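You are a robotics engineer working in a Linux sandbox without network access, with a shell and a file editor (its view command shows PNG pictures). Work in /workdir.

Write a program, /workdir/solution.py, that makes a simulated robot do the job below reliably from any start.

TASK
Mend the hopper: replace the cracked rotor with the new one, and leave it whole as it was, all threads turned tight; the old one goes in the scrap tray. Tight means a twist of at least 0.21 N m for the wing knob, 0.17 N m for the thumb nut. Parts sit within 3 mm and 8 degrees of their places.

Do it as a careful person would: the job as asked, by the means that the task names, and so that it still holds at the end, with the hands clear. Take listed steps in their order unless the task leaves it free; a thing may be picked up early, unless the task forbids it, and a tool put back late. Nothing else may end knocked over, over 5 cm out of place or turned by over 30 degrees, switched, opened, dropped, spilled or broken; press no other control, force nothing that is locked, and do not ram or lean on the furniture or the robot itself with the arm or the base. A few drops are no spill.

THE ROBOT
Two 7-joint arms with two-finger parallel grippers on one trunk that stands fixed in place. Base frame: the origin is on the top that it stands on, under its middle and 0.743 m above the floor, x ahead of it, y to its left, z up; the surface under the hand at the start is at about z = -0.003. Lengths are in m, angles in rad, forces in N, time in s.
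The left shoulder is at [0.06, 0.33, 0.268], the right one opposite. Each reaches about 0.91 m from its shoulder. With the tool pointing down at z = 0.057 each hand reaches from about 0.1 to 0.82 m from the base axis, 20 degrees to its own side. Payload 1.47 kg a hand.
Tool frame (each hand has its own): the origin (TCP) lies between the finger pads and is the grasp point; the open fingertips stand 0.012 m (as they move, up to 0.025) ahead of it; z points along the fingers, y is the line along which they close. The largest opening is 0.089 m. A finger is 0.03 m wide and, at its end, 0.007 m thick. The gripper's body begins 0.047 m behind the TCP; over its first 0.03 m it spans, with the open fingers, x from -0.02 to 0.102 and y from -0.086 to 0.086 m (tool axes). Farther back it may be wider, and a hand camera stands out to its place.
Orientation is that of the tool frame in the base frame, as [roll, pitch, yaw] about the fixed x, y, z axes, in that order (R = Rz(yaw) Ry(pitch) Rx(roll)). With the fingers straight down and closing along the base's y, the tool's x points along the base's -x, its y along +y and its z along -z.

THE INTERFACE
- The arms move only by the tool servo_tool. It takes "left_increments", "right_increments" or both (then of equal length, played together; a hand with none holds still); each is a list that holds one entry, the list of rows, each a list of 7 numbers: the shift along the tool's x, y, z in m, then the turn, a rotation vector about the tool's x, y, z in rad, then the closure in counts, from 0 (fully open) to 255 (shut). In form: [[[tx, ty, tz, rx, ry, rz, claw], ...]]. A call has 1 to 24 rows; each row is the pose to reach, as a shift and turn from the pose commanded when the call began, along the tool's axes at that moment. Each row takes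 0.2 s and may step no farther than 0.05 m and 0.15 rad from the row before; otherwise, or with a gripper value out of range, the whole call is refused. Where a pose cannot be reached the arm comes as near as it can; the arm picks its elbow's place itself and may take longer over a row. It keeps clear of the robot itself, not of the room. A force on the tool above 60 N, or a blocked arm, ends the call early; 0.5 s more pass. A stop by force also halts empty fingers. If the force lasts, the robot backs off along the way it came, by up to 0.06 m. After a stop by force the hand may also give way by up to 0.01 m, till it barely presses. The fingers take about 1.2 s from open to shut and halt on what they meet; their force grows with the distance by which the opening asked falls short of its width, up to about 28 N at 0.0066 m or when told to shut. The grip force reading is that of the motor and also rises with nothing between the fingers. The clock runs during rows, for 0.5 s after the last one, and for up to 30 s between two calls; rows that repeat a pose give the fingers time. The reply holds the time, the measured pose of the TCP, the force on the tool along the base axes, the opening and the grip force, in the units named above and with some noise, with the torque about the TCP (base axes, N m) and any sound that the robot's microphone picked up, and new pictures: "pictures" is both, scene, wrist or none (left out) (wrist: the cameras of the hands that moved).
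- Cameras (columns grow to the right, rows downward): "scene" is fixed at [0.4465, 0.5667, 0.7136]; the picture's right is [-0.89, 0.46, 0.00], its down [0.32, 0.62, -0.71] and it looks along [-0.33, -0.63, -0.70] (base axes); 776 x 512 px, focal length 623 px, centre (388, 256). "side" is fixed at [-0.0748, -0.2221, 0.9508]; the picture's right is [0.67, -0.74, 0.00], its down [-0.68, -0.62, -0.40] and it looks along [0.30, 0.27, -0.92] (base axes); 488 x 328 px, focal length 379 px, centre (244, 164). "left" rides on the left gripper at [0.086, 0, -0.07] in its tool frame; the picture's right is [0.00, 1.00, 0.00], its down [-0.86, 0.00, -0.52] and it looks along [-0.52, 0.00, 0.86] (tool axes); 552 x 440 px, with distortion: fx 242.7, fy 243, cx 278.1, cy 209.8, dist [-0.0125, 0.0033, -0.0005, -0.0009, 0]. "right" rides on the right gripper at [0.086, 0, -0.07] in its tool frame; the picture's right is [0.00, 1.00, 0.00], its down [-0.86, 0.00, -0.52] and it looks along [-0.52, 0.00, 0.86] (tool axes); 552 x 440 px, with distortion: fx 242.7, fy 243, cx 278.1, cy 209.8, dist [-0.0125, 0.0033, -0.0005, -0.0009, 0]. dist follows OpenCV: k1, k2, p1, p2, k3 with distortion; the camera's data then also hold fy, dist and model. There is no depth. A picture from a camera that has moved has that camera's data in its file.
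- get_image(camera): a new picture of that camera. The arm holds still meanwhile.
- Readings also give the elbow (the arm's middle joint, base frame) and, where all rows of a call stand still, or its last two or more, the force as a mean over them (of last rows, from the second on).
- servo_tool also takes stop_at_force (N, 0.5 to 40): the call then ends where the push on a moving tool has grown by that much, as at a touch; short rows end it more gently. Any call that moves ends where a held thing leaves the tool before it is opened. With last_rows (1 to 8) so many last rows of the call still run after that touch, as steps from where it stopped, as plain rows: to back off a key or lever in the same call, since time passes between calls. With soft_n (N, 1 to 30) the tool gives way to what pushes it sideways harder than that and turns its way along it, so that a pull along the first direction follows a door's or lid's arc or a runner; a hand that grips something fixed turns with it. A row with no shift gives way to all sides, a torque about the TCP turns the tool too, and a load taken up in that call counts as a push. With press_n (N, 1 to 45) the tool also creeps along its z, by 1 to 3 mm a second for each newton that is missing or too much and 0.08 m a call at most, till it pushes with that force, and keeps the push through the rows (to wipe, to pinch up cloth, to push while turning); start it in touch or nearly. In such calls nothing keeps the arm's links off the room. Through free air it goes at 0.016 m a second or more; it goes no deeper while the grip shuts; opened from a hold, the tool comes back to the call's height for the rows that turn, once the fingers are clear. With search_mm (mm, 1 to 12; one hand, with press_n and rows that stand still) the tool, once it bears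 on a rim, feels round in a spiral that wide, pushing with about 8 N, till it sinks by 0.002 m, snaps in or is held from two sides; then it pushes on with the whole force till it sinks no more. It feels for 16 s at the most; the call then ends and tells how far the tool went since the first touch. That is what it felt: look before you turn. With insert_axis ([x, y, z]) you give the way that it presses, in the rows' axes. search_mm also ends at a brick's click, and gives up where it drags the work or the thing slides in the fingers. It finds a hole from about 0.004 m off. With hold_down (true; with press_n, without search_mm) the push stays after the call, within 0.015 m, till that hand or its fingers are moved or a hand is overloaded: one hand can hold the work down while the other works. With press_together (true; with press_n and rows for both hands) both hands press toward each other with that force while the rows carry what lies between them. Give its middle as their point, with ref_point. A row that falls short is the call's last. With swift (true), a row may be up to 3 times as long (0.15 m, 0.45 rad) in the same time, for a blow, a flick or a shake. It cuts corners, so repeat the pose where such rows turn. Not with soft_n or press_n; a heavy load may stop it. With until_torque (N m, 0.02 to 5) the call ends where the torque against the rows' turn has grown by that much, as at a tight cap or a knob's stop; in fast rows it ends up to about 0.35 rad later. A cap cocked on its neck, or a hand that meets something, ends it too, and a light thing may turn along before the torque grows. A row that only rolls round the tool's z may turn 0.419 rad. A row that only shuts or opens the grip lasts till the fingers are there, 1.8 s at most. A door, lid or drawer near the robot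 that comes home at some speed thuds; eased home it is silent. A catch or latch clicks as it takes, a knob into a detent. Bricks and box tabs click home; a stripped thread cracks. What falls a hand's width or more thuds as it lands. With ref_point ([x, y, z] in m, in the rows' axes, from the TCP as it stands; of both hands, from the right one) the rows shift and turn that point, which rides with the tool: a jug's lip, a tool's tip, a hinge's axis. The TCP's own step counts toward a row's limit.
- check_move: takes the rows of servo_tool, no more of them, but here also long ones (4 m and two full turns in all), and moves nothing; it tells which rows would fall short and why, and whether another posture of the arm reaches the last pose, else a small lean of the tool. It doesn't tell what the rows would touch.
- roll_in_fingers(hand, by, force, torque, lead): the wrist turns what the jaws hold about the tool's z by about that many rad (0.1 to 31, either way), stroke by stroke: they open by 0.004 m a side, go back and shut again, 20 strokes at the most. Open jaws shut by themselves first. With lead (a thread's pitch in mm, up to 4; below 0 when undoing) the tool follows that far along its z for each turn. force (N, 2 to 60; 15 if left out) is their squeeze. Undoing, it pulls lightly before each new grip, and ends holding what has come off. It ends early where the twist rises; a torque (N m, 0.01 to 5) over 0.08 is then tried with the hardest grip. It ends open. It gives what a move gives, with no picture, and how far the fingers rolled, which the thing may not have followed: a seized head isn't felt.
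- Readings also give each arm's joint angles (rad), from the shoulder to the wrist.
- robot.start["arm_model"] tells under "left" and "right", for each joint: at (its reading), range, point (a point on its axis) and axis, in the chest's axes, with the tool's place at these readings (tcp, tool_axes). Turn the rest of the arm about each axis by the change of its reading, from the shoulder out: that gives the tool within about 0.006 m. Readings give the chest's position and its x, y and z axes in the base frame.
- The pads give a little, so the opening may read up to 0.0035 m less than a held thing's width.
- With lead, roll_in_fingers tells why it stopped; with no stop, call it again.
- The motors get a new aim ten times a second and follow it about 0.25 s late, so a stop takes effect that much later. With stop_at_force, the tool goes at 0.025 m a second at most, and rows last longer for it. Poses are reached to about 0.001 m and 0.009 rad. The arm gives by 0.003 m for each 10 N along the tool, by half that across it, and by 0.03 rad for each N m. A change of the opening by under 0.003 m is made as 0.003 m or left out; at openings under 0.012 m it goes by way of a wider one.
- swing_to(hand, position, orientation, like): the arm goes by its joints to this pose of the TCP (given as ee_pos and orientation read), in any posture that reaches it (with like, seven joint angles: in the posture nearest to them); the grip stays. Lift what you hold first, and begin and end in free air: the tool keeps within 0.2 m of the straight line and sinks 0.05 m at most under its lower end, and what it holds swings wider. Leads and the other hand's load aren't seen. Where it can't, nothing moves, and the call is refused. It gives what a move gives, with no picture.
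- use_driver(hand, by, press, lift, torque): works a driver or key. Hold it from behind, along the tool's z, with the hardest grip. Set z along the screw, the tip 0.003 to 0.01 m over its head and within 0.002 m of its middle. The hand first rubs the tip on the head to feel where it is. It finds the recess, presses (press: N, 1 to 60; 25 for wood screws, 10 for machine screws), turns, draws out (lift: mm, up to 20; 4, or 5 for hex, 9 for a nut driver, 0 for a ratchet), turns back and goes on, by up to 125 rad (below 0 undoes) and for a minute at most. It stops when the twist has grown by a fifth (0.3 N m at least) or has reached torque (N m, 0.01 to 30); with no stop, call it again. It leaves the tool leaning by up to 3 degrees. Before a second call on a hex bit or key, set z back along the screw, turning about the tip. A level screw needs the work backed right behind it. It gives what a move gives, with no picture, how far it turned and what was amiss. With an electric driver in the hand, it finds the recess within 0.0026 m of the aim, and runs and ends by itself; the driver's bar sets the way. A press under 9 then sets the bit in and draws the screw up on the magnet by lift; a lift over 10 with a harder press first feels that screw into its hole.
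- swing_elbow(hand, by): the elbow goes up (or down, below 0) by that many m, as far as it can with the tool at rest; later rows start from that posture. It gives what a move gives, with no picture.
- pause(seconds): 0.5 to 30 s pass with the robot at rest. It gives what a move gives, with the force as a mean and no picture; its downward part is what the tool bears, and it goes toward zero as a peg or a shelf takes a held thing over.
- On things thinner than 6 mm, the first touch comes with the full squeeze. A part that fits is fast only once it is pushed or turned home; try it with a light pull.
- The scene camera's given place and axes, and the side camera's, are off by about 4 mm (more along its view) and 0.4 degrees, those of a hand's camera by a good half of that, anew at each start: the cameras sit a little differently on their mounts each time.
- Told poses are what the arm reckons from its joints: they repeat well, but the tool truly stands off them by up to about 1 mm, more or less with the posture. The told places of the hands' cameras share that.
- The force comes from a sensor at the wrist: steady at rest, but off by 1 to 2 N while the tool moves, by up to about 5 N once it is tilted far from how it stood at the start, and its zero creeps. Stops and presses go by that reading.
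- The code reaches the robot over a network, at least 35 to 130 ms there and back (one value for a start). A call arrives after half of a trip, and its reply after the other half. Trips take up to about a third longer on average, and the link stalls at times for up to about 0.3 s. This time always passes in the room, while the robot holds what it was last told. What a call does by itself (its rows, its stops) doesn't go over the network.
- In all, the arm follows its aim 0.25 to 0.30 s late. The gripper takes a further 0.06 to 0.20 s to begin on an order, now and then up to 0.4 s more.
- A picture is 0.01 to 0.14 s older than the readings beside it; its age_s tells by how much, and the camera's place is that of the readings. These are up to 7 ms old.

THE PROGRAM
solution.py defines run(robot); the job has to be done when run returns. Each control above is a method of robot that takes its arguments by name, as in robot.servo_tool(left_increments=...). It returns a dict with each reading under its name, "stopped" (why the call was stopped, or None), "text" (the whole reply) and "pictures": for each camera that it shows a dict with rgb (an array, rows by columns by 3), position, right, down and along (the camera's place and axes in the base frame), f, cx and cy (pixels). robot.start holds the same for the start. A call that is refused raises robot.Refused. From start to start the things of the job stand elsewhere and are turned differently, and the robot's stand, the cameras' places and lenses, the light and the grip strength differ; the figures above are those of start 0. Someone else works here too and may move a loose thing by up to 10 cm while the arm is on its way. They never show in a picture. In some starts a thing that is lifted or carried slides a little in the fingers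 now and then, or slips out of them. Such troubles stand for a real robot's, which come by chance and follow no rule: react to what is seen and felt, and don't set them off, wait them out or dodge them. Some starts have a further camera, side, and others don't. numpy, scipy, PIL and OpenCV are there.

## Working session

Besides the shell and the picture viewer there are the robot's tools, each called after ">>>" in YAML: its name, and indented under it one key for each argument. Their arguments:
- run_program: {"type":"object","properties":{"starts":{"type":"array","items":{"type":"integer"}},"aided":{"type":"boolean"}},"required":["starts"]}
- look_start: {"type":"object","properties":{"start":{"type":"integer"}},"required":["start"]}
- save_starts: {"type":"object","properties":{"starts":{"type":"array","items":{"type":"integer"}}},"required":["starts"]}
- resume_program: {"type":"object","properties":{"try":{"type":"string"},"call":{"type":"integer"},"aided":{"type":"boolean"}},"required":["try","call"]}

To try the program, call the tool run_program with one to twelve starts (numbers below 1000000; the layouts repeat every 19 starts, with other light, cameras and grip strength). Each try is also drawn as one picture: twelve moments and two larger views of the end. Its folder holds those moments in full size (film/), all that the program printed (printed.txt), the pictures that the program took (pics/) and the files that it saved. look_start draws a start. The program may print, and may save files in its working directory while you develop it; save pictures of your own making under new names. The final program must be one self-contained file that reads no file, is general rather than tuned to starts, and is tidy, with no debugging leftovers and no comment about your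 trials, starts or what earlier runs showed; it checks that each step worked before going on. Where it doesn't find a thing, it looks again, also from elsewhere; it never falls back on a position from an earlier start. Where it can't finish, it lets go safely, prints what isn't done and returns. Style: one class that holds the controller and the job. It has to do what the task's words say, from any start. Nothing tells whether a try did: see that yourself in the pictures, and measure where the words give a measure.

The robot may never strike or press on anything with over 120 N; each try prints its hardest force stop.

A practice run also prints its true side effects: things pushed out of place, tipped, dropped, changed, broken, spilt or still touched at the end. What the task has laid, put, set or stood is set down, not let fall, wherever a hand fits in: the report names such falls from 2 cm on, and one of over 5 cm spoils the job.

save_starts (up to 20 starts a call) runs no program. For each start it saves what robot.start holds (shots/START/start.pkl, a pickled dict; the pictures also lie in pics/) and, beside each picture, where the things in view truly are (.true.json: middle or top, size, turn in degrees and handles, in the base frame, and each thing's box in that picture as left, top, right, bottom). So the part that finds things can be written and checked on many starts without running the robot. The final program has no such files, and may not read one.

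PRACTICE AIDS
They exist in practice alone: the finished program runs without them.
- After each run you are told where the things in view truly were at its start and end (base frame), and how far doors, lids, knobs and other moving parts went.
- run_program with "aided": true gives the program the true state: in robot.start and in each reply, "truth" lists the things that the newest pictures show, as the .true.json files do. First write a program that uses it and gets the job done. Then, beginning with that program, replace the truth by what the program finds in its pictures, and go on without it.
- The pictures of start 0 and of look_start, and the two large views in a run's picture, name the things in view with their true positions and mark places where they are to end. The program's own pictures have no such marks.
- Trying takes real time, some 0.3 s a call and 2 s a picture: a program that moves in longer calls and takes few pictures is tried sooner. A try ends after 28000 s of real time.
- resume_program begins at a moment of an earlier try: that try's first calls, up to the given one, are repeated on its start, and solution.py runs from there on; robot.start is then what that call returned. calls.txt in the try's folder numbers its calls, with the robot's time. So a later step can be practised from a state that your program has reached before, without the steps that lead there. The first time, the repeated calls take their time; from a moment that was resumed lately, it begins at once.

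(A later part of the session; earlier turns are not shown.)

View /workdir/pics/m1.png

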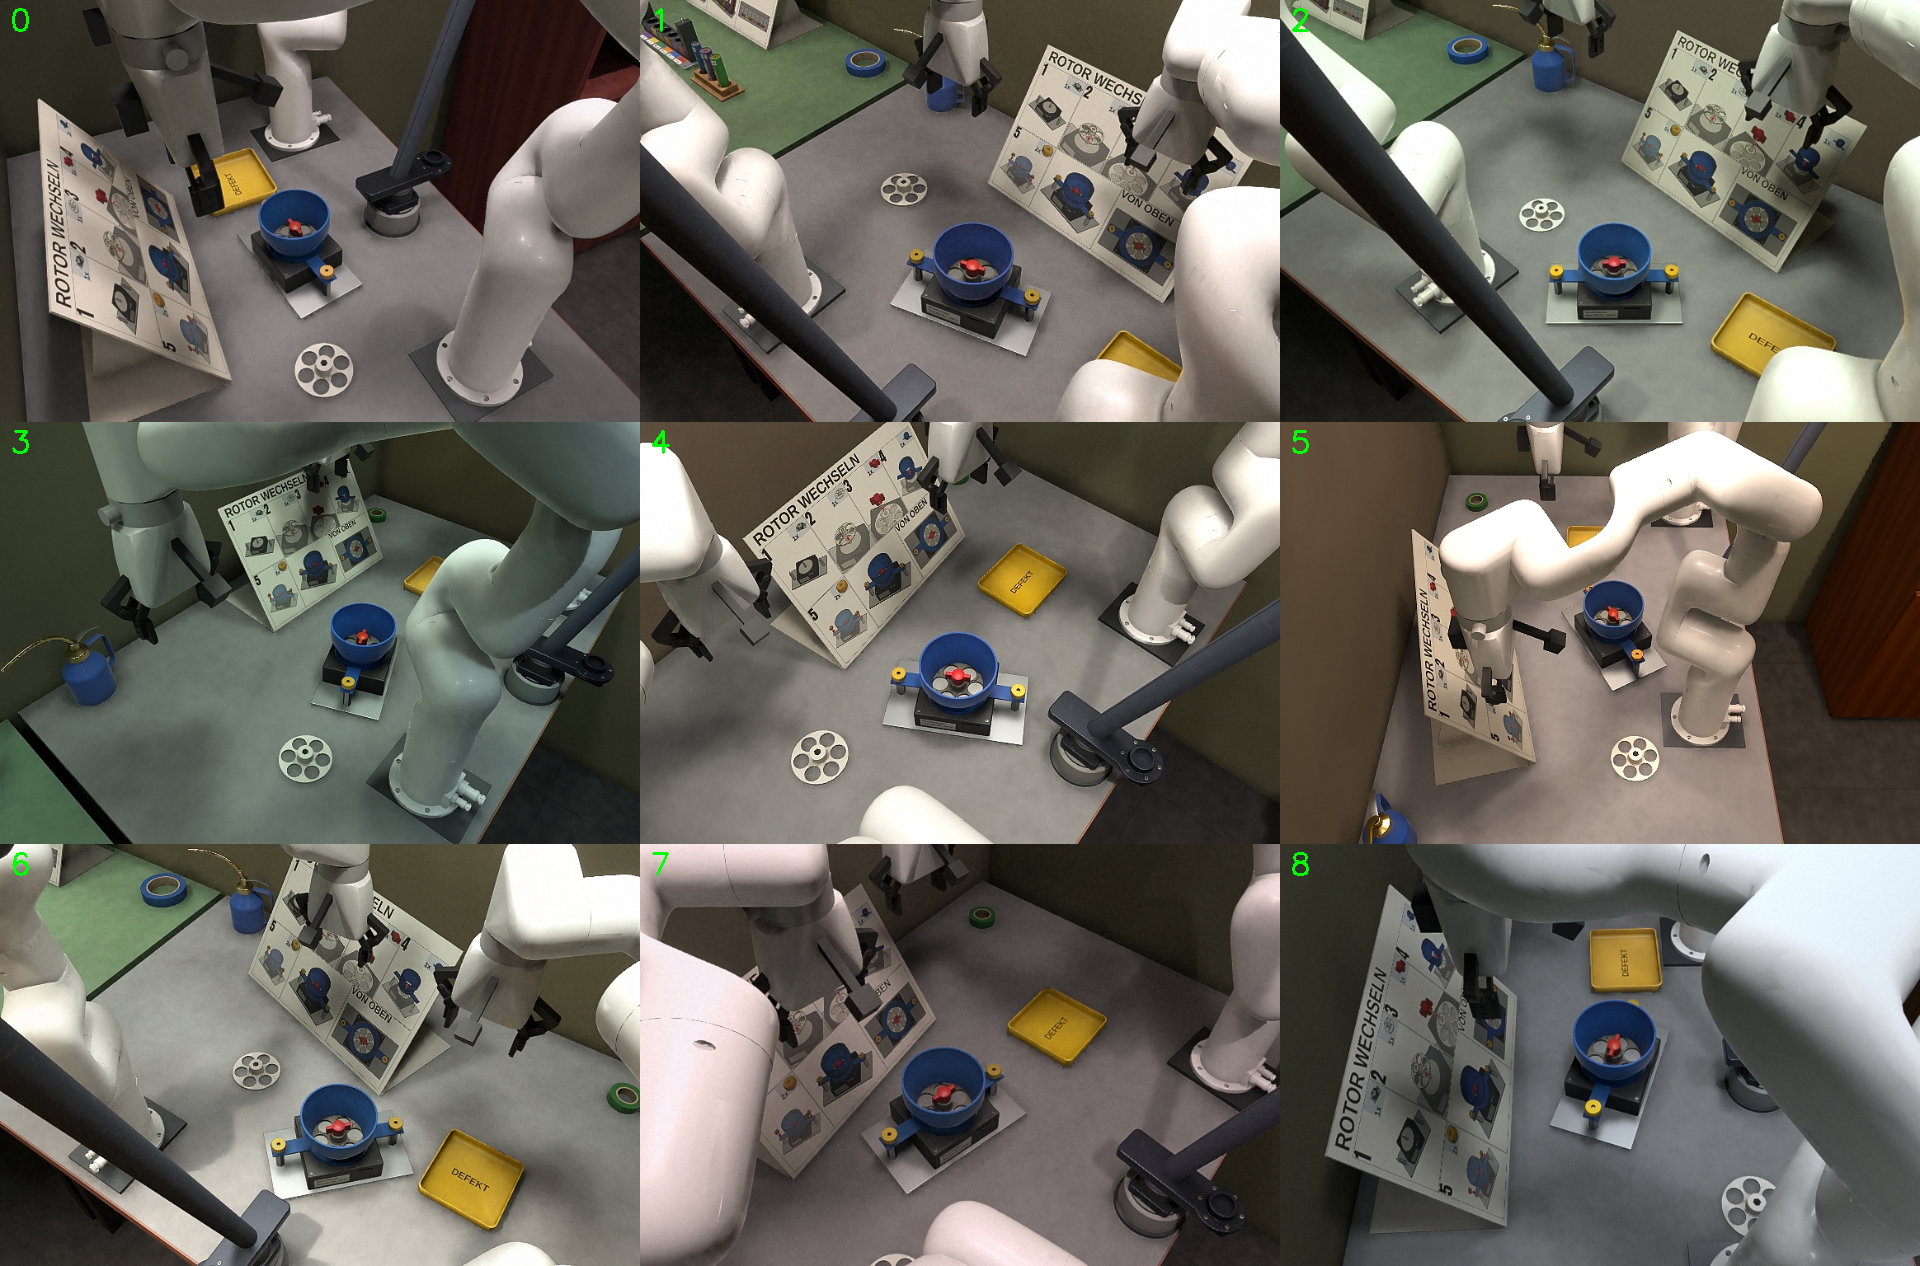

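View /workdir/pics/m2.png

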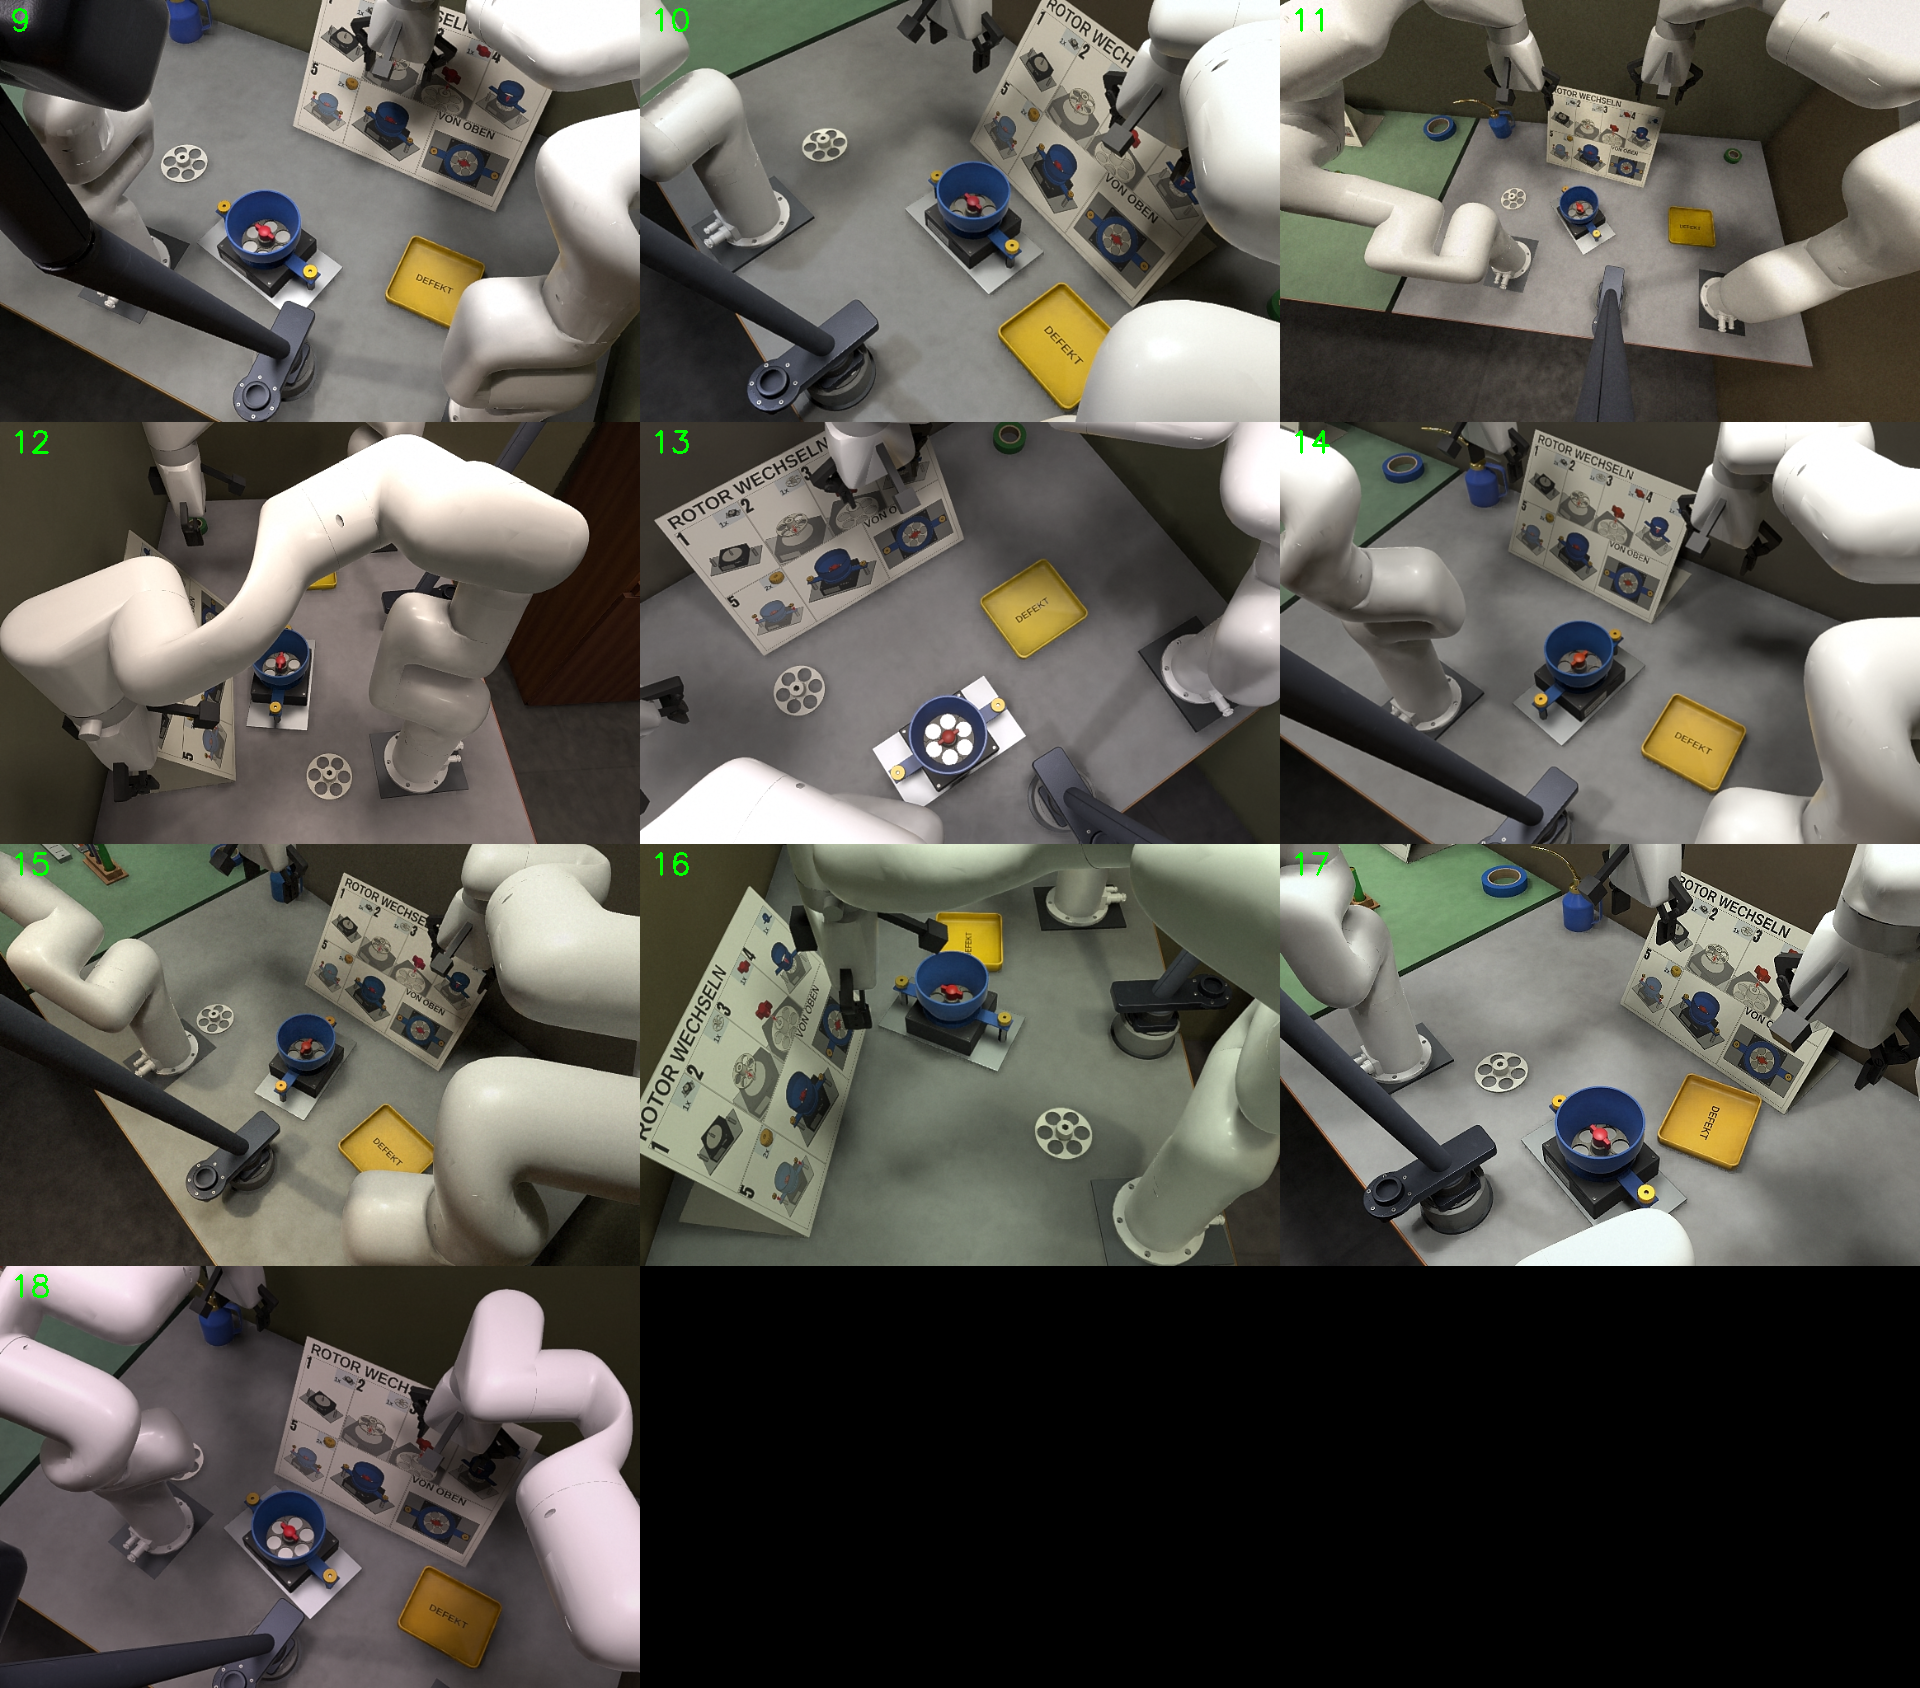

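```bash
cd /workdir; python3 -c "
import json,glob
for s in range(19):
    seen={}
    for f in glob.glob(f'shots/{s}/pics/*.true.json'):
        for t in json.load(open(f))['things']:
            if 'centre' in t: seen[(t['name'],tuple(t['centre']))]=t
    print('---',s)
    for k in sorted(seen):
        t=seen[k]; print('  ',t['name'].ljust(16),t['centre'],t['size'],t['yaw'],t['tilt'],t['foot_top_z'], {a:b for a,b in t.items() if a not in ('name','centre','size','yaw','tilt','foot_top_z','box')} or '')
"
```

```text
--- 0
   cracked rotor    [0.211, 0.012, 0.058] [0.088, 0.088, 0.023] -83.0 0 [0.047, 0.069] 
   hopper base      [0.211, 0.012, 0.038] [0.228, 0.127, 0.081] -83.0 0 [-0.003, 0.078] 
   hopper bowl      [0.211, 0.012, 0.082] [0.215, 0.119, 0.07] -83.0 0 [0.047, 0.117] 
   leaflet          [0.48, -0.043, 0.135] [0.435, 0.2, 0.275] -94.0 0 [-0.003, 0.272] 
   rotor            [0.268, 0.227, 0.009] [0.088, 0.088, 0.023] -66.0 0 [-0.003, 0.02] 
   scrap tray       [0.242, -0.232, 0.009] [0.157, 0.144, 0.023] -91.0 0 [-0.003, 0.02] 
   thumb nut        [0.2, 0.106, 0.057] [0.023, 0.023, 0.014] -83.0 0 [0.05, 0.064] 
   thumb nut        [0.222, -0.083, 0.057] [0.023, 0.023, 0.014] -83.0 0 [0.05, 0.064] 
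   wing knob        [0.211, 0.012, 0.079] [0.039, 0.021, 0.02] -83.0 0 [0.07, 0.089] 
--- 1
   cracked rotor    [0.275, 0.08, 0.059] [0.098, 0.098, 0.026] -73.0 0 [0.047, 0.072] 
   hopper base      [0.275, 0.08, 0.037] [0.255, 0.142, 0.091] -73.0 0 [-0.009, 0.082] 
   hopper bowl      [0.275, 0.08, 0.086] [0.241, 0.134, 0.079] -73.0 0 [0.047, 0.125] 
   insulating tape  [0.631, -0.422, 0.001] [0.062, 0.062, 0.019] 88.0 180 [-0.009, 0.01] 
   leaflet          [0.607, 0.023, 0.128] [0.432, 0.198, 0.273] -95.0 0 [-0.009, 0.264] 
   rotor            [0.398, 0.37, 0.004] [0.098, 0.098, 0.026] -47.0 0 [-0.009, 0.017] 
   scrap tray       [0.311, -0.233, 0.003] [0.157, 0.142, 0.023] -92.0 0 [-0.009, 0.014] 
   thumb nut        [0.244, 0.182, 0.059] [0.026, 0.026, 0.016] -73.0 0 [0.051, 0.066] 
   thumb nut        [0.306, -0.022, 0.059] [0.026, 0.026, 0.016] -73.0 0 [0.051, 0.066] 
   wing knob        [0.275, 0.08, 0.083] [0.044, 0.023, 0.022] -73.0 0 [0.072, 0.094] 
--- 2
   cracked rotor    [0.221, 0.111, 0.051] [0.087, 0.087, 0.023] -47.0 0 [0.04, 0.063] 
   hopper base      [0.221, 0.111, 0.031] [0.226, 0.126, 0.081] -47.0 0 [-0.009, 0.072] 
   hopper bowl      [0.221, 0.111, 0.075] [0.213, 0.118, 0.07] -47.0 0 [0.04, 0.11] 
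   insulating tape  [0.655, -0.288, 0.001] [0.066, 0.066, 0.02] -84.0 0 [-0.009, 0.011] 
   leaflet          [0.557, 0.119, 0.118] [0.403, 0.185, 0.254] -95.0 0 [-0.009, 0.245] 
   oil can          [0.571, 0.679, 0.088] [0.194, 0.076, 0.194] -64.0 0 [-0.009, 0.185] {'handles': [[0.613, 0.593, 0.053]]}
   rotor            [0.263, 0.337, 0.002] [0.087, 0.087, 0.023] -115.0 0 [-0.009, 0.014] 
   scrap tray       [0.313, -0.144, 0.002] [0.161, 0.126, 0.022] -84.0 0 [-0.009, 0.013] 
   thumb nut        [0.157, 0.18, 0.051] [0.023, 0.023, 0.014] -47.0 0 [0.044, 0.058] 
   thumb nut        [0.286, 0.042, 0.051] [0.023, 0.023, 0.014] -47.0 0 [0.044, 0.058] 
   wing knob        [0.221, 0.111, 0.073] [0.039, 0.02, 0.019] -47.0 0 [0.063, 0.083] 
--- 3
   cracked rotor    [0.3, 0.184, 0.064] [0.095, 0.095, 0.025] -69.0 0 [0.052, 0.077] 
   hopper base      [0.3, 0.184, 0.043] [0.246, 0.137, 0.088] -69.0 0 [-0.001, 0.086] 
   hopper bowl      [0.3, 0.184, 0.09] [0.232, 0.129, 0.076] -69.0 0 [0.052, 0.128] 
   leaflet          [0.596, 0.004, 0.129] [0.411, 0.188, 0.26] -94.0 0 [-0.001, 0.258] 
   oil can          [0.671, 0.595, 0.097] [0.196, 0.078, 0.196] -71.0 0 [-0.001, 0.195] {'handles': [[0.702, 0.504, 0.062]]}
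   rotor            [0.249, 0.423, 0.011] [0.095, 0.095, 0.025] 151.0 0 [-0.001, 0.023] 
   scrap tray       [0.309, -0.187, 0.011] [0.158, 0.132, 0.024] -91.0 0 [-0.001, 0.022] 
   thumb nut        [0.263, 0.28, 0.064] [0.025, 0.025, 0.015] -69.0 0 [0.056, 0.071] 
   thumb nut        [0.337, 0.088, 0.064] [0.025, 0.025, 0.015] -69.0 0 [0.056, 0.071] 
   wing knob        [0.3, 0.184, 0.088] [0.042, 0.022, 0.021] -69.0 0 [0.077, 0.098] 
--- 4
   cracked rotor    [0.229, 0.064, 0.06] [0.096, 0.096, 0.025] -147.0 0 [0.047, 0.072] 
   hopper base      [0.229, 0.064, 0.038] [0.249, 0.139, 0.089] -147.0 0 [-0.007, 0.082] 
   hopper bowl      [0.229, 0.064, 0.086] [0.235, 0.13, 0.077] -147.0 0 [0.047, 0.124] 
   leaflet          [0.557, -0.035, 0.127] [0.422, 0.194, 0.267] -81.0 0 [-0.007, 0.26] 
   oil can          [0.621, 0.568, 0.09] [0.194, 0.079, 0.194] -67.0 0 [-0.007, 0.188] {'handles': [[0.658, 0.48, 0.056]]}
   rotor            [0.332, 0.302, 0.006] [0.096, 0.096, 0.025] 177.0 0 [-0.007, 0.018] 
   scrap tray       [0.314, -0.238, 0.004] [0.155, 0.132, 0.021] -87.0 0 [-0.007, 0.015] 
   thumb nut        [0.141, 0.008, 0.059] [0.026, 0.026, 0.015] -147.0 0 [0.051, 0.067] 
   thumb nut        [0.316, 0.121, 0.059] [0.026, 0.026, 0.015] -147.0 0 [0.051, 0.067] 
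   wing knob        [0.229, 0.064, 0.083] [0.043, 0.022, 0.021] -147.0 0 [0.073, 0.094] 
--- 5
   cracked rotor    [0.247, 0.118, 0.066] [0.099, 0.099, 0.026] -61.0 0 [0.054, 0.079] 
   hopper base      [0.247, 0.118, 0.044] [0.256, 0.143, 0.091] -61.0 0 [-0.002, 0.089] 
   hopper bowl      [0.247, 0.118, 0.093] [0.241, 0.134, 0.079] -61.0 0 [0.054, 0.132] 
   leaflet          [0.554, 0.247, 0.137] [0.441, 0.202, 0.279] -76.0 0 [-0.002, 0.276] 
   oil can          [0.643, 0.626, 0.092] [0.188, 0.08, 0.188] -70.0 0 [-0.002, 0.186] {'handles': [[0.675, 0.539, 0.058]]}
   rotor            [0.201, 0.422, 0.011] [0.099, 0.099, 0.026] -170.0 0 [-0.002, 0.024] 
   scrap tray       [0.304, -0.167, 0.009] [0.148, 0.129, 0.022] -90.0 0 [-0.002, 0.019] 
   thumb nut        [0.195, 0.212, 0.066] [0.026, 0.026, 0.016] -61.0 0 [0.058, 0.073] 
   thumb nut        [0.3, 0.025, 0.066] [0.026, 0.026, 0.016] -61.0 0 [0.058, 0.073] 
   wing knob        [0.247, 0.118, 0.091] [0.044, 0.023, 0.022] -61.0 0 [0.08, 0.102] 
--- 6
   cracked rotor    [0.241, -0.004, 0.058] [0.095, 0.095, 0.025] -44.0 0 [0.046, 0.07] 
   hopper base      [0.241, -0.004, 0.036] [0.247, 0.138, 0.088] -44.0 0 [-0.008, 0.08] 
   hopper bowl      [0.241, -0.004, 0.084] [0.233, 0.129, 0.076] -44.0 0 [0.046, 0.122] 
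   leaflet          [0.56, 0.177, 0.134] [0.448, 0.206, 0.283] -108.0 0 [-0.008, 0.275] 
   rotor            [0.313, 0.232, 0.004] [0.095, 0.095, 0.025] -169.0 0 [-0.008, 0.017] 
   scrap tray       [0.325, -0.227, 0.003] [0.142, 0.144, 0.022] -90.0 0 [-0.008, 0.014] 
   thumb nut        [0.168, 0.069, 0.057] [0.025, 0.025, 0.015] -44.0 0 [0.05, 0.065] 
   thumb nut        [0.315, -0.076, 0.057] [0.025, 0.025, 0.015] -44.0 0 [0.05, 0.065] 
   wing knob        [0.241, -0.004, 0.081] [0.043, 0.022, 0.021] -44.0 0 [0.071, 0.092] 
--- 7
   cracked rotor    [0.33, 0.131, 0.059] [0.098, 0.098, 0.025] -96.0 0 [0.047, 0.072] 
   hopper base      [0.33, 0.131, 0.037] [0.254, 0.141, 0.09] -96.0 0 [-0.009, 0.082] 
   hopper bowl      [0.33, 0.131, 0.086] [0.239, 0.133, 0.078] -96.0 0 [0.047, 0.125] 
   insulating tape  [0.685, -0.321, 0.001] [0.061, 0.061, 0.019] -83.0 0 [-0.009, 0.01] 
   leaflet          [0.564, 0.2, 0.123] [0.417, 0.191, 0.263] -76.0 0 [-0.009, 0.255] 
   rotor            [0.178, 0.371, 0.004] [0.098, 0.098, 0.025] -68.0 0 [-0.009, 0.017] 
   scrap tray       [0.341, -0.181, 0.003] [0.145, 0.146, 0.023] -83.0 0 [-0.009, 0.015] 
   thumb nut        [0.318, 0.026, 0.058] [0.026, 0.026, 0.016] -96.0 0 [0.051, 0.066] 
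   thumb nut        [0.342, 0.237, 0.058] [0.026, 0.026, 0.016] -96.0 0 [0.051, 0.066] 
   wing knob        [0.33, 0.131, 0.083] [0.044, 0.023, 0.022] -96.0 0 [0.072, 0.094] 
--- 8
   cracked rotor    [0.242, -0.015, 0.059] [0.094, 0.094, 0.025] -109.0 0 [0.047, 0.071] 
   hopper base      [0.242, -0.015, 0.037] [0.244, 0.136, 0.087] -109.0 0 [-0.006, 0.081] 
   hopper bowl      [0.242, -0.015, 0.084] [0.23, 0.128, 0.075] -109.0 0 [0.047, 0.122] 
   insulating tape  [0.546, -0.442, 0.003] [0.061, 0.061, 0.019] -88.0 0 [-0.006, 0.012] 
   leaflet          [0.506, 0.031, 0.129] [0.428, 0.196, 0.27] -88.0 0 [-0.006, 0.264] 
   rotor            [0.039, 0.212, 0.006] [0.094, 0.094, 0.025] -92.0 0 [-0.006, 0.018] 
   scrap tray       [0.216, -0.271, 0.004] [0.15, 0.132, 0.021] -88.0 0 [-0.006, 0.015] 
   thumb nut        [0.209, -0.112, 0.058] [0.025, 0.025, 0.015] -109.0 0 [0.051, 0.066] 
   thumb nut        [0.274, 0.081, 0.058] [0.025, 0.025, 0.015] -109.0 0 [0.051, 0.066] 
   wing knob        [0.242, -0.015, 0.082] [0.042, 0.022, 0.021] -109.0 0 [0.071, 0.092] 
--- 9
   cracked rotor    [0.178, 0.117, 0.063] [0.094, 0.094, 0.024] -106.0 0 [0.051, 0.075] 
   fifty cent tube  [0.318, 1.013, 0.057] [0.028, 0.028, 0.105] -88.0 0 [0.005, 0.109] 
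   hopper base      [0.178, 0.117, 0.041] [0.244, 0.136, 0.087] -106.0 0 [-0.002, 0.085] 
   hopper bowl      [0.178, 0.117, 0.088] [0.23, 0.128, 0.075] -106.0 0 [0.051, 0.126] 
   leaflet          [0.557, -0.027, 0.14] [0.45, 0.206, 0.284] -95.0 0 [-0.002, 0.282] 
   rotor            [0.298, 0.368, 0.01] [0.094, 0.094, 0.024] 105.0 0 [-0.002, 0.022] 
   scrap tray       [0.243, -0.182, 0.009] [0.142, 0.139, 0.023] -93.0 0 [-0.002, 0.021] 
   thumb nut        [0.149, 0.019, 0.062] [0.025, 0.025, 0.015] -106.0 0 [0.055, 0.07] 
   thumb nut        [0.206, 0.215, 0.062] [0.025, 0.025, 0.015] -106.0 0 [0.055, 0.07] 
   wing knob        [0.178, 0.117, 0.086] [0.042, 0.022, 0.021] -106.0 0 [0.076, 0.097] 
--- 10
   cracked rotor    [0.326, 0.049, 0.054] [0.088, 0.088, 0.023] -93.0 0 [0.043, 0.066] 
   hopper base      [0.326, 0.049, 0.034] [0.229, 0.127, 0.081] -93.0 0 [-0.007, 0.074] 
   hopper bowl      [0.326, 0.049, 0.078] [0.215, 0.12, 0.07] -93.0 0 [0.043, 0.113] 
   insulating tape  [0.584, -0.412, 0.003] [0.066, 0.066, 0.02] -95.0 0 [-0.007, 0.013] 
   leaflet          [0.539, -0.031, 0.134] [0.446, 0.205, 0.282] -98.0 0 [-0.007, 0.275] 
   rotor            [0.257, 0.395, 0.004] [0.088, 0.088, 0.023] -150.0 0 [-0.007, 0.016] 
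   scrap tray       [0.277, -0.202, 0.004] [0.159, 0.143, 0.021] -95.0 0 [-0.007, 0.014] 
   thumb nut        [0.321, -0.046, 0.053] [0.023, 0.023, 0.014] -93.0 0 [0.046, 0.06] 
   thumb nut        [0.332, 0.145, 0.053] [0.023, 0.023, 0.014] -93.0 0 [0.046, 0.06] 
   wing knob        [0.326, 0.049, 0.076] [0.039, 0.021, 0.02] -93.0 0 [0.066, 0.085] 
--- 11
   cracked rotor    [0.246, 0.14, 0.061] [0.089, 0.089, 0.023] -136.0 0 [0.049, 0.073] 
   hopper base      [0.246, 0.14, 0.04] [0.232, 0.129, 0.083] -136.0 0 [-0.001, 0.082] 
   hopper bowl      [0.246, 0.14, 0.085] [0.218, 0.121, 0.071] -136.0 0 [0.049, 0.121] 
   leaflet          [0.523, 0.123, 0.122] [0.391, 0.179, 0.247] -98.0 0 [-0.001, 0.246] 
   rotor            [0.279, 0.401, 0.011] [0.089, 0.089, 0.023] 18.0 0 [-0.001, 0.022] 
   scrap tray       [0.279, -0.233, 0.009] [0.148, 0.134, 0.02] -86.0 0 [-0.001, 0.02] 
   thumb nut        [0.176, 0.073, 0.06] [0.024, 0.024, 0.014] -136.0 0 [0.053, 0.067] 
   thumb nut        [0.316, 0.207, 0.06] [0.024, 0.024, 0.014] -136.0 0 [0.053, 0.067] 
   wing knob        [0.246, 0.14, 0.083] [0.04, 0.021, 0.02] -136.0 0 [0.073, 0.093] 
--- 12
   cracked rotor    [0.311, 0.119, 0.056] [0.089, 0.089, 0.023] -100.0 0 [0.045, 0.068] 
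   hopper base      [0.311, 0.119, 0.036] [0.231, 0.129, 0.082] -100.0 0 [-0.005, 0.077] 
   hopper bowl      [0.311, 0.119, 0.08] [0.218, 0.121, 0.071] -100.0 0 [0.045, 0.116] 
   insulating tape  [0.535, -0.411, 0.005] [0.066, 0.066, 0.02] -92.0 0 [-0.005, 0.015] 
   leaflet          [0.522, 0.119, 0.132] [0.436, 0.2, 0.275] -88.0 0 [-0.005, 0.27] 
   oil can          [0.597, 0.557, 0.091] [0.193, 0.081, 0.193] -72.0 0 [-0.005, 0.187] {'handles': [[0.625, 0.467, 0.056]]}
   rotor            [0.234, 0.341, 0.006] [0.089, 0.089, 0.023] -130.0 0 [-0.005, 0.018] 
   scrap tray       [0.218, -0.217, 0.005] [0.153, 0.129, 0.021] -92.0 0 [-0.005, 0.015] 
   thumb nut        [0.294, 0.024, 0.056] [0.024, 0.024, 0.014] -100.0 0 [0.048, 0.063] 
   thumb nut        [0.328, 0.214, 0.056] [0.024, 0.024, 0.014] -100.0 0 [0.048, 0.063] 
   wing knob        [0.311, 0.119, 0.078] [0.04, 0.021, 0.02] -100.0 0 [0.068, 0.088] 
--- 13
   cracked rotor    [0.176, 0.113, 0.053] [0.09, 0.09, 0.024] -87.0 0 [0.042, 0.065] 
   hopper base      [0.176, 0.113, 0.032] [0.234, 0.13, 0.083] -87.0 0 [-0.009, 0.074] 
   hopper bowl      [0.176, 0.113, 0.078] [0.221, 0.122, 0.072] -87.0 0 [0.042, 0.114] 
   leaflet          [0.587, 0.109, 0.127] [0.431, 0.198, 0.272] -88.0 0 [-0.009, 0.263] 
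   rotor            [0.392, 0.295, 0.002] [0.09, 0.09, 0.024] -165.0 0 [-0.009, 0.014] 
   scrap tray       [0.305, -0.143, 0.002] [0.153, 0.138, 0.024] -87.0 0 [-0.009, 0.014] 
   thumb nut        [0.171, 0.211, 0.053] [0.024, 0.024, 0.014] -87.0 0 [0.045, 0.06] 
   thumb nut        [0.181, 0.015, 0.053] [0.024, 0.024, 0.014] -87.0 0 [0.045, 0.06] 
   wing knob        [0.176, 0.113, 0.075] [0.04, 0.021, 0.02] -87.0 0 [0.065, 0.086] 
--- 14
   cracked rotor    [0.267, 0.129, 0.055] [0.091, 0.091, 0.024] -5.0 0 [0.043, 0.067] 
   hopper base      [0.267, 0.129, 0.034] [0.236, 0.132, 0.084] -5.0 0 [-0.008, 0.076] 
   hopper bowl      [0.267, 0.129, 0.08] [0.223, 0.124, 0.073] -5.0 0 [0.043, 0.116] 
   insulating tape  [0.63, -0.258, 0.002] [0.066, 0.066, 0.02] -84.0 0 [-0.008, 0.012] 
   leaflet          [0.556, 0.304, 0.117] [0.395, 0.181, 0.249] -87.0 0 [-0.008, 0.241] 
   oil can          [0.557, 0.71, 0.088] [0.191, 0.073, 0.191] -64.0 0 [-0.008, 0.183] {'handles': [[0.597, 0.625, 0.053]]}
   rotor            [0.235, 0.482, 0.004] [0.091, 0.091, 0.024] 173.0 0 [-0.008, 0.016] 
   scrap tray       [0.289, -0.11, 0.003] [0.146, 0.14, 0.023] -84.0 0 [-0.008, 0.015] 
   thumb nut        [0.169, 0.138, 0.054] [0.024, 0.024, 0.015] -5.0 0 [0.047, 0.062] 
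   thumb nut        [0.365, 0.12, 0.054] [0.024, 0.024, 0.015] -5.0 0 [0.047, 0.062] 
   wing knob        [0.267, 0.129, 0.078] [0.041, 0.021, 0.02] -5.0 0 [0.067, 0.088] 
--- 15
   cracked rotor    [0.242, 0.071, 0.062] [0.089, 0.089, 0.023] -169.0 0 [0.05, 0.073] 
   hopper base      [0.242, 0.071, 0.041] [0.231, 0.129, 0.082] -169.0 0 [0.0, 0.082] 
   hopper bowl      [0.242, 0.071, 0.086] [0.218, 0.121, 0.071] -169.0 0 [0.05, 0.121] 
   insulating tape  [0.508, -0.398, 0.009] [0.058, 0.058, 0.018] -96.0 180 [0.0, 0.018] 
   leaflet          [0.514, 0.048, 0.126] [0.397, 0.182, 0.251] -88.0 0 [0.0, 0.251] 
   rotor            [0.192, 0.329, 0.012] [0.089, 0.089, 0.023] -25.0 0 [0.0, 0.023] 
   scrap tray       [0.204, -0.185, 0.011] [0.15, 0.143, 0.023] -96.0 0 [0.0, 0.023] 
   thumb nut        [0.147, 0.052, 0.061] [0.024, 0.024, 0.014] -169.0 0 [0.054, 0.068] 
   thumb nut        [0.337, 0.089, 0.061] [0.024, 0.024, 0.014] -169.0 0 [0.054, 0.068] 
   wing knob        [0.242, 0.071, 0.084] [0.04, 0.021, 0.02] -169.0 0 [0.074, 0.094] 
--- 16
   cracked rotor    [0.329, -0.041, 0.056] [0.088, 0.088, 0.023] -28.0 0 [0.045, 0.068] 
   hopper base      [0.329, -0.041, 0.036] [0.227, 0.127, 0.081] -28.0 0 [-0.004, 0.077] 
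   hopper bowl      [0.329, -0.041, 0.08] [0.214, 0.119, 0.07] -28.0 0 [0.045, 0.115] 
   insulating tape  [0.598, -0.436, 0.005] [0.064, 0.064, 0.02] -95.0 0 [-0.004, 0.015] 
   leaflet          [0.601, 0.109, 0.125] [0.41, 0.188, 0.259] -100.0 0 [-0.004, 0.255] 
   rotor            [0.169, 0.186, 0.007] [0.088, 0.088, 0.023] -4.0 0 [-0.004, 0.018] 
   scrap tray       [0.289, -0.23, 0.007] [0.14, 0.13, 0.023] -95.0 0 [-0.004, 0.019] 
   thumb nut        [0.246, 0.004, 0.056] [0.023, 0.023, 0.014] -28.0 0 [0.049, 0.063] 
   thumb nut        [0.413, -0.086, 0.056] [0.023, 0.023, 0.014] -28.0 0 [0.049, 0.063] 
   wing knob        [0.329, -0.041, 0.078] [0.039, 0.02, 0.02] -28.0 0 [0.068, 0.088] 
--- 17
   cracked rotor    [0.207, -0.095, 0.062] [0.097, 0.097, 0.025] -91.0 0 [0.049, 0.074] 
   hopper base      [0.207, -0.095, 0.039] [0.253, 0.141, 0.09] -91.0 0 [-0.006, 0.084] 
   hopper bowl      [0.207, -0.095, 0.088] [0.238, 0.132, 0.078] -91.0 0 [0.049, 0.127] 
   leaflet          [0.594, -0.003, 0.12] [0.399, 0.183, 0.252] -85.0 0 [-0.006, 0.246] 
   rotor            [0.195, 0.182, 0.007] [0.097, 0.097, 0.025] 72.0 0 [-0.006, 0.02] 
   scrap tray       [0.41, -0.141, 0.005] [0.158, 0.138, 0.022] -154.0 0 [-0.006, 0.016] 
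   thumb nut        [0.206, -0.201, 0.061] [0.026, 0.026, 0.016] -91.0 0 [0.053, 0.069] 
   thumb nut        [0.208, 0.011, 0.061] [0.026, 0.026, 0.016] -91.0 0 [0.053, 0.069] 
   wing knob        [0.207, -0.095, 0.086] [0.043, 0.023, 0.022] -91.0 0 [0.075, 0.097] 
--- 18
   cracked rotor    [0.177, 0.091, 0.068] [0.098, 0.098, 0.025] -99.0 0 [0.055, 0.08] 
   hopper base      [0.177, 0.091, 0.045] [0.253, 0.141, 0.09] -99.0 0 [0.0, 0.09] 
   hopper bowl      [0.177, 0.091, 0.094] [0.239, 0.132, 0.078] -99.0 0 [0.055, 0.133] 
   leaflet          [0.415, 0.024, 0.137] [0.432, 0.198, 0.273] -82.0 0 [0.0, 0.273] 
   oil can          [0.495, 0.599, 0.092] [0.183, 0.082, 0.183] -63.0 0 [0.0, 0.183] {'handles': [[0.536, 0.518, 0.059]]}
   rotor            [0.191, 0.404, 0.013] [0.098, 0.098, 0.025] -84.0 0 [0.0, 0.025] 
   scrap tray       [0.246, -0.226, 0.011] [0.158, 0.133, 0.022] -83.0 0 [0.0, 0.022] 
   thumb nut        [0.16, -0.014, 0.067] [0.026, 0.026, 0.016] -99.0 0 [0.059, 0.075] 
   thumb nut        [0.194, 0.195, 0.067] [0.026, 0.026, 0.016] -99.0 0 [0.059, 0.075] 
   wing knob        [0.177, 0.091, 0.092] [0.044, 0.023, 0.022] -99.0 0 [0.081, 0.103] 
```

```bash
cd /workdir; python3 -c "
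import pickle, numpy as np, cv2
def g(s,c): return pickle.load(open(f'shots/{s}/start.pkl','rb'))['pictures'][c]['rgb'][:,:,::-1].copy()
a=g(4,'scene')[0:310,110:420]; b=g(13,'scene')[0:310,10:400]
a=cv2.resize(a,None,fx=3,fy=3,interpolation=cv2.INTER_CUBIC);b=cv2.resize(b,None,fx=3,fy=3,interpolation=cv2.INTER_CUBIC)
cv2.imwrite('pics/z1.png',np.hstack([a,b]))
a=g(4,'scene')[240:400,280:480]; b=g(2,'scene')[250:410,310:510];c=g(13,'scene')[300:460,275:475];d=g(17,'scene')[290:450,290:490]
r=lambda a:cv2.resize(a,None,fx=4,fy=4,interpolation=cv2.INTER_CUBIC)
cv2.imwrite('pics/z2.png',np.vstack([np.hstack([r(a),r(b)]),np.hstack([r(c),r(d)])]))
"
```

```text
(no output)
```

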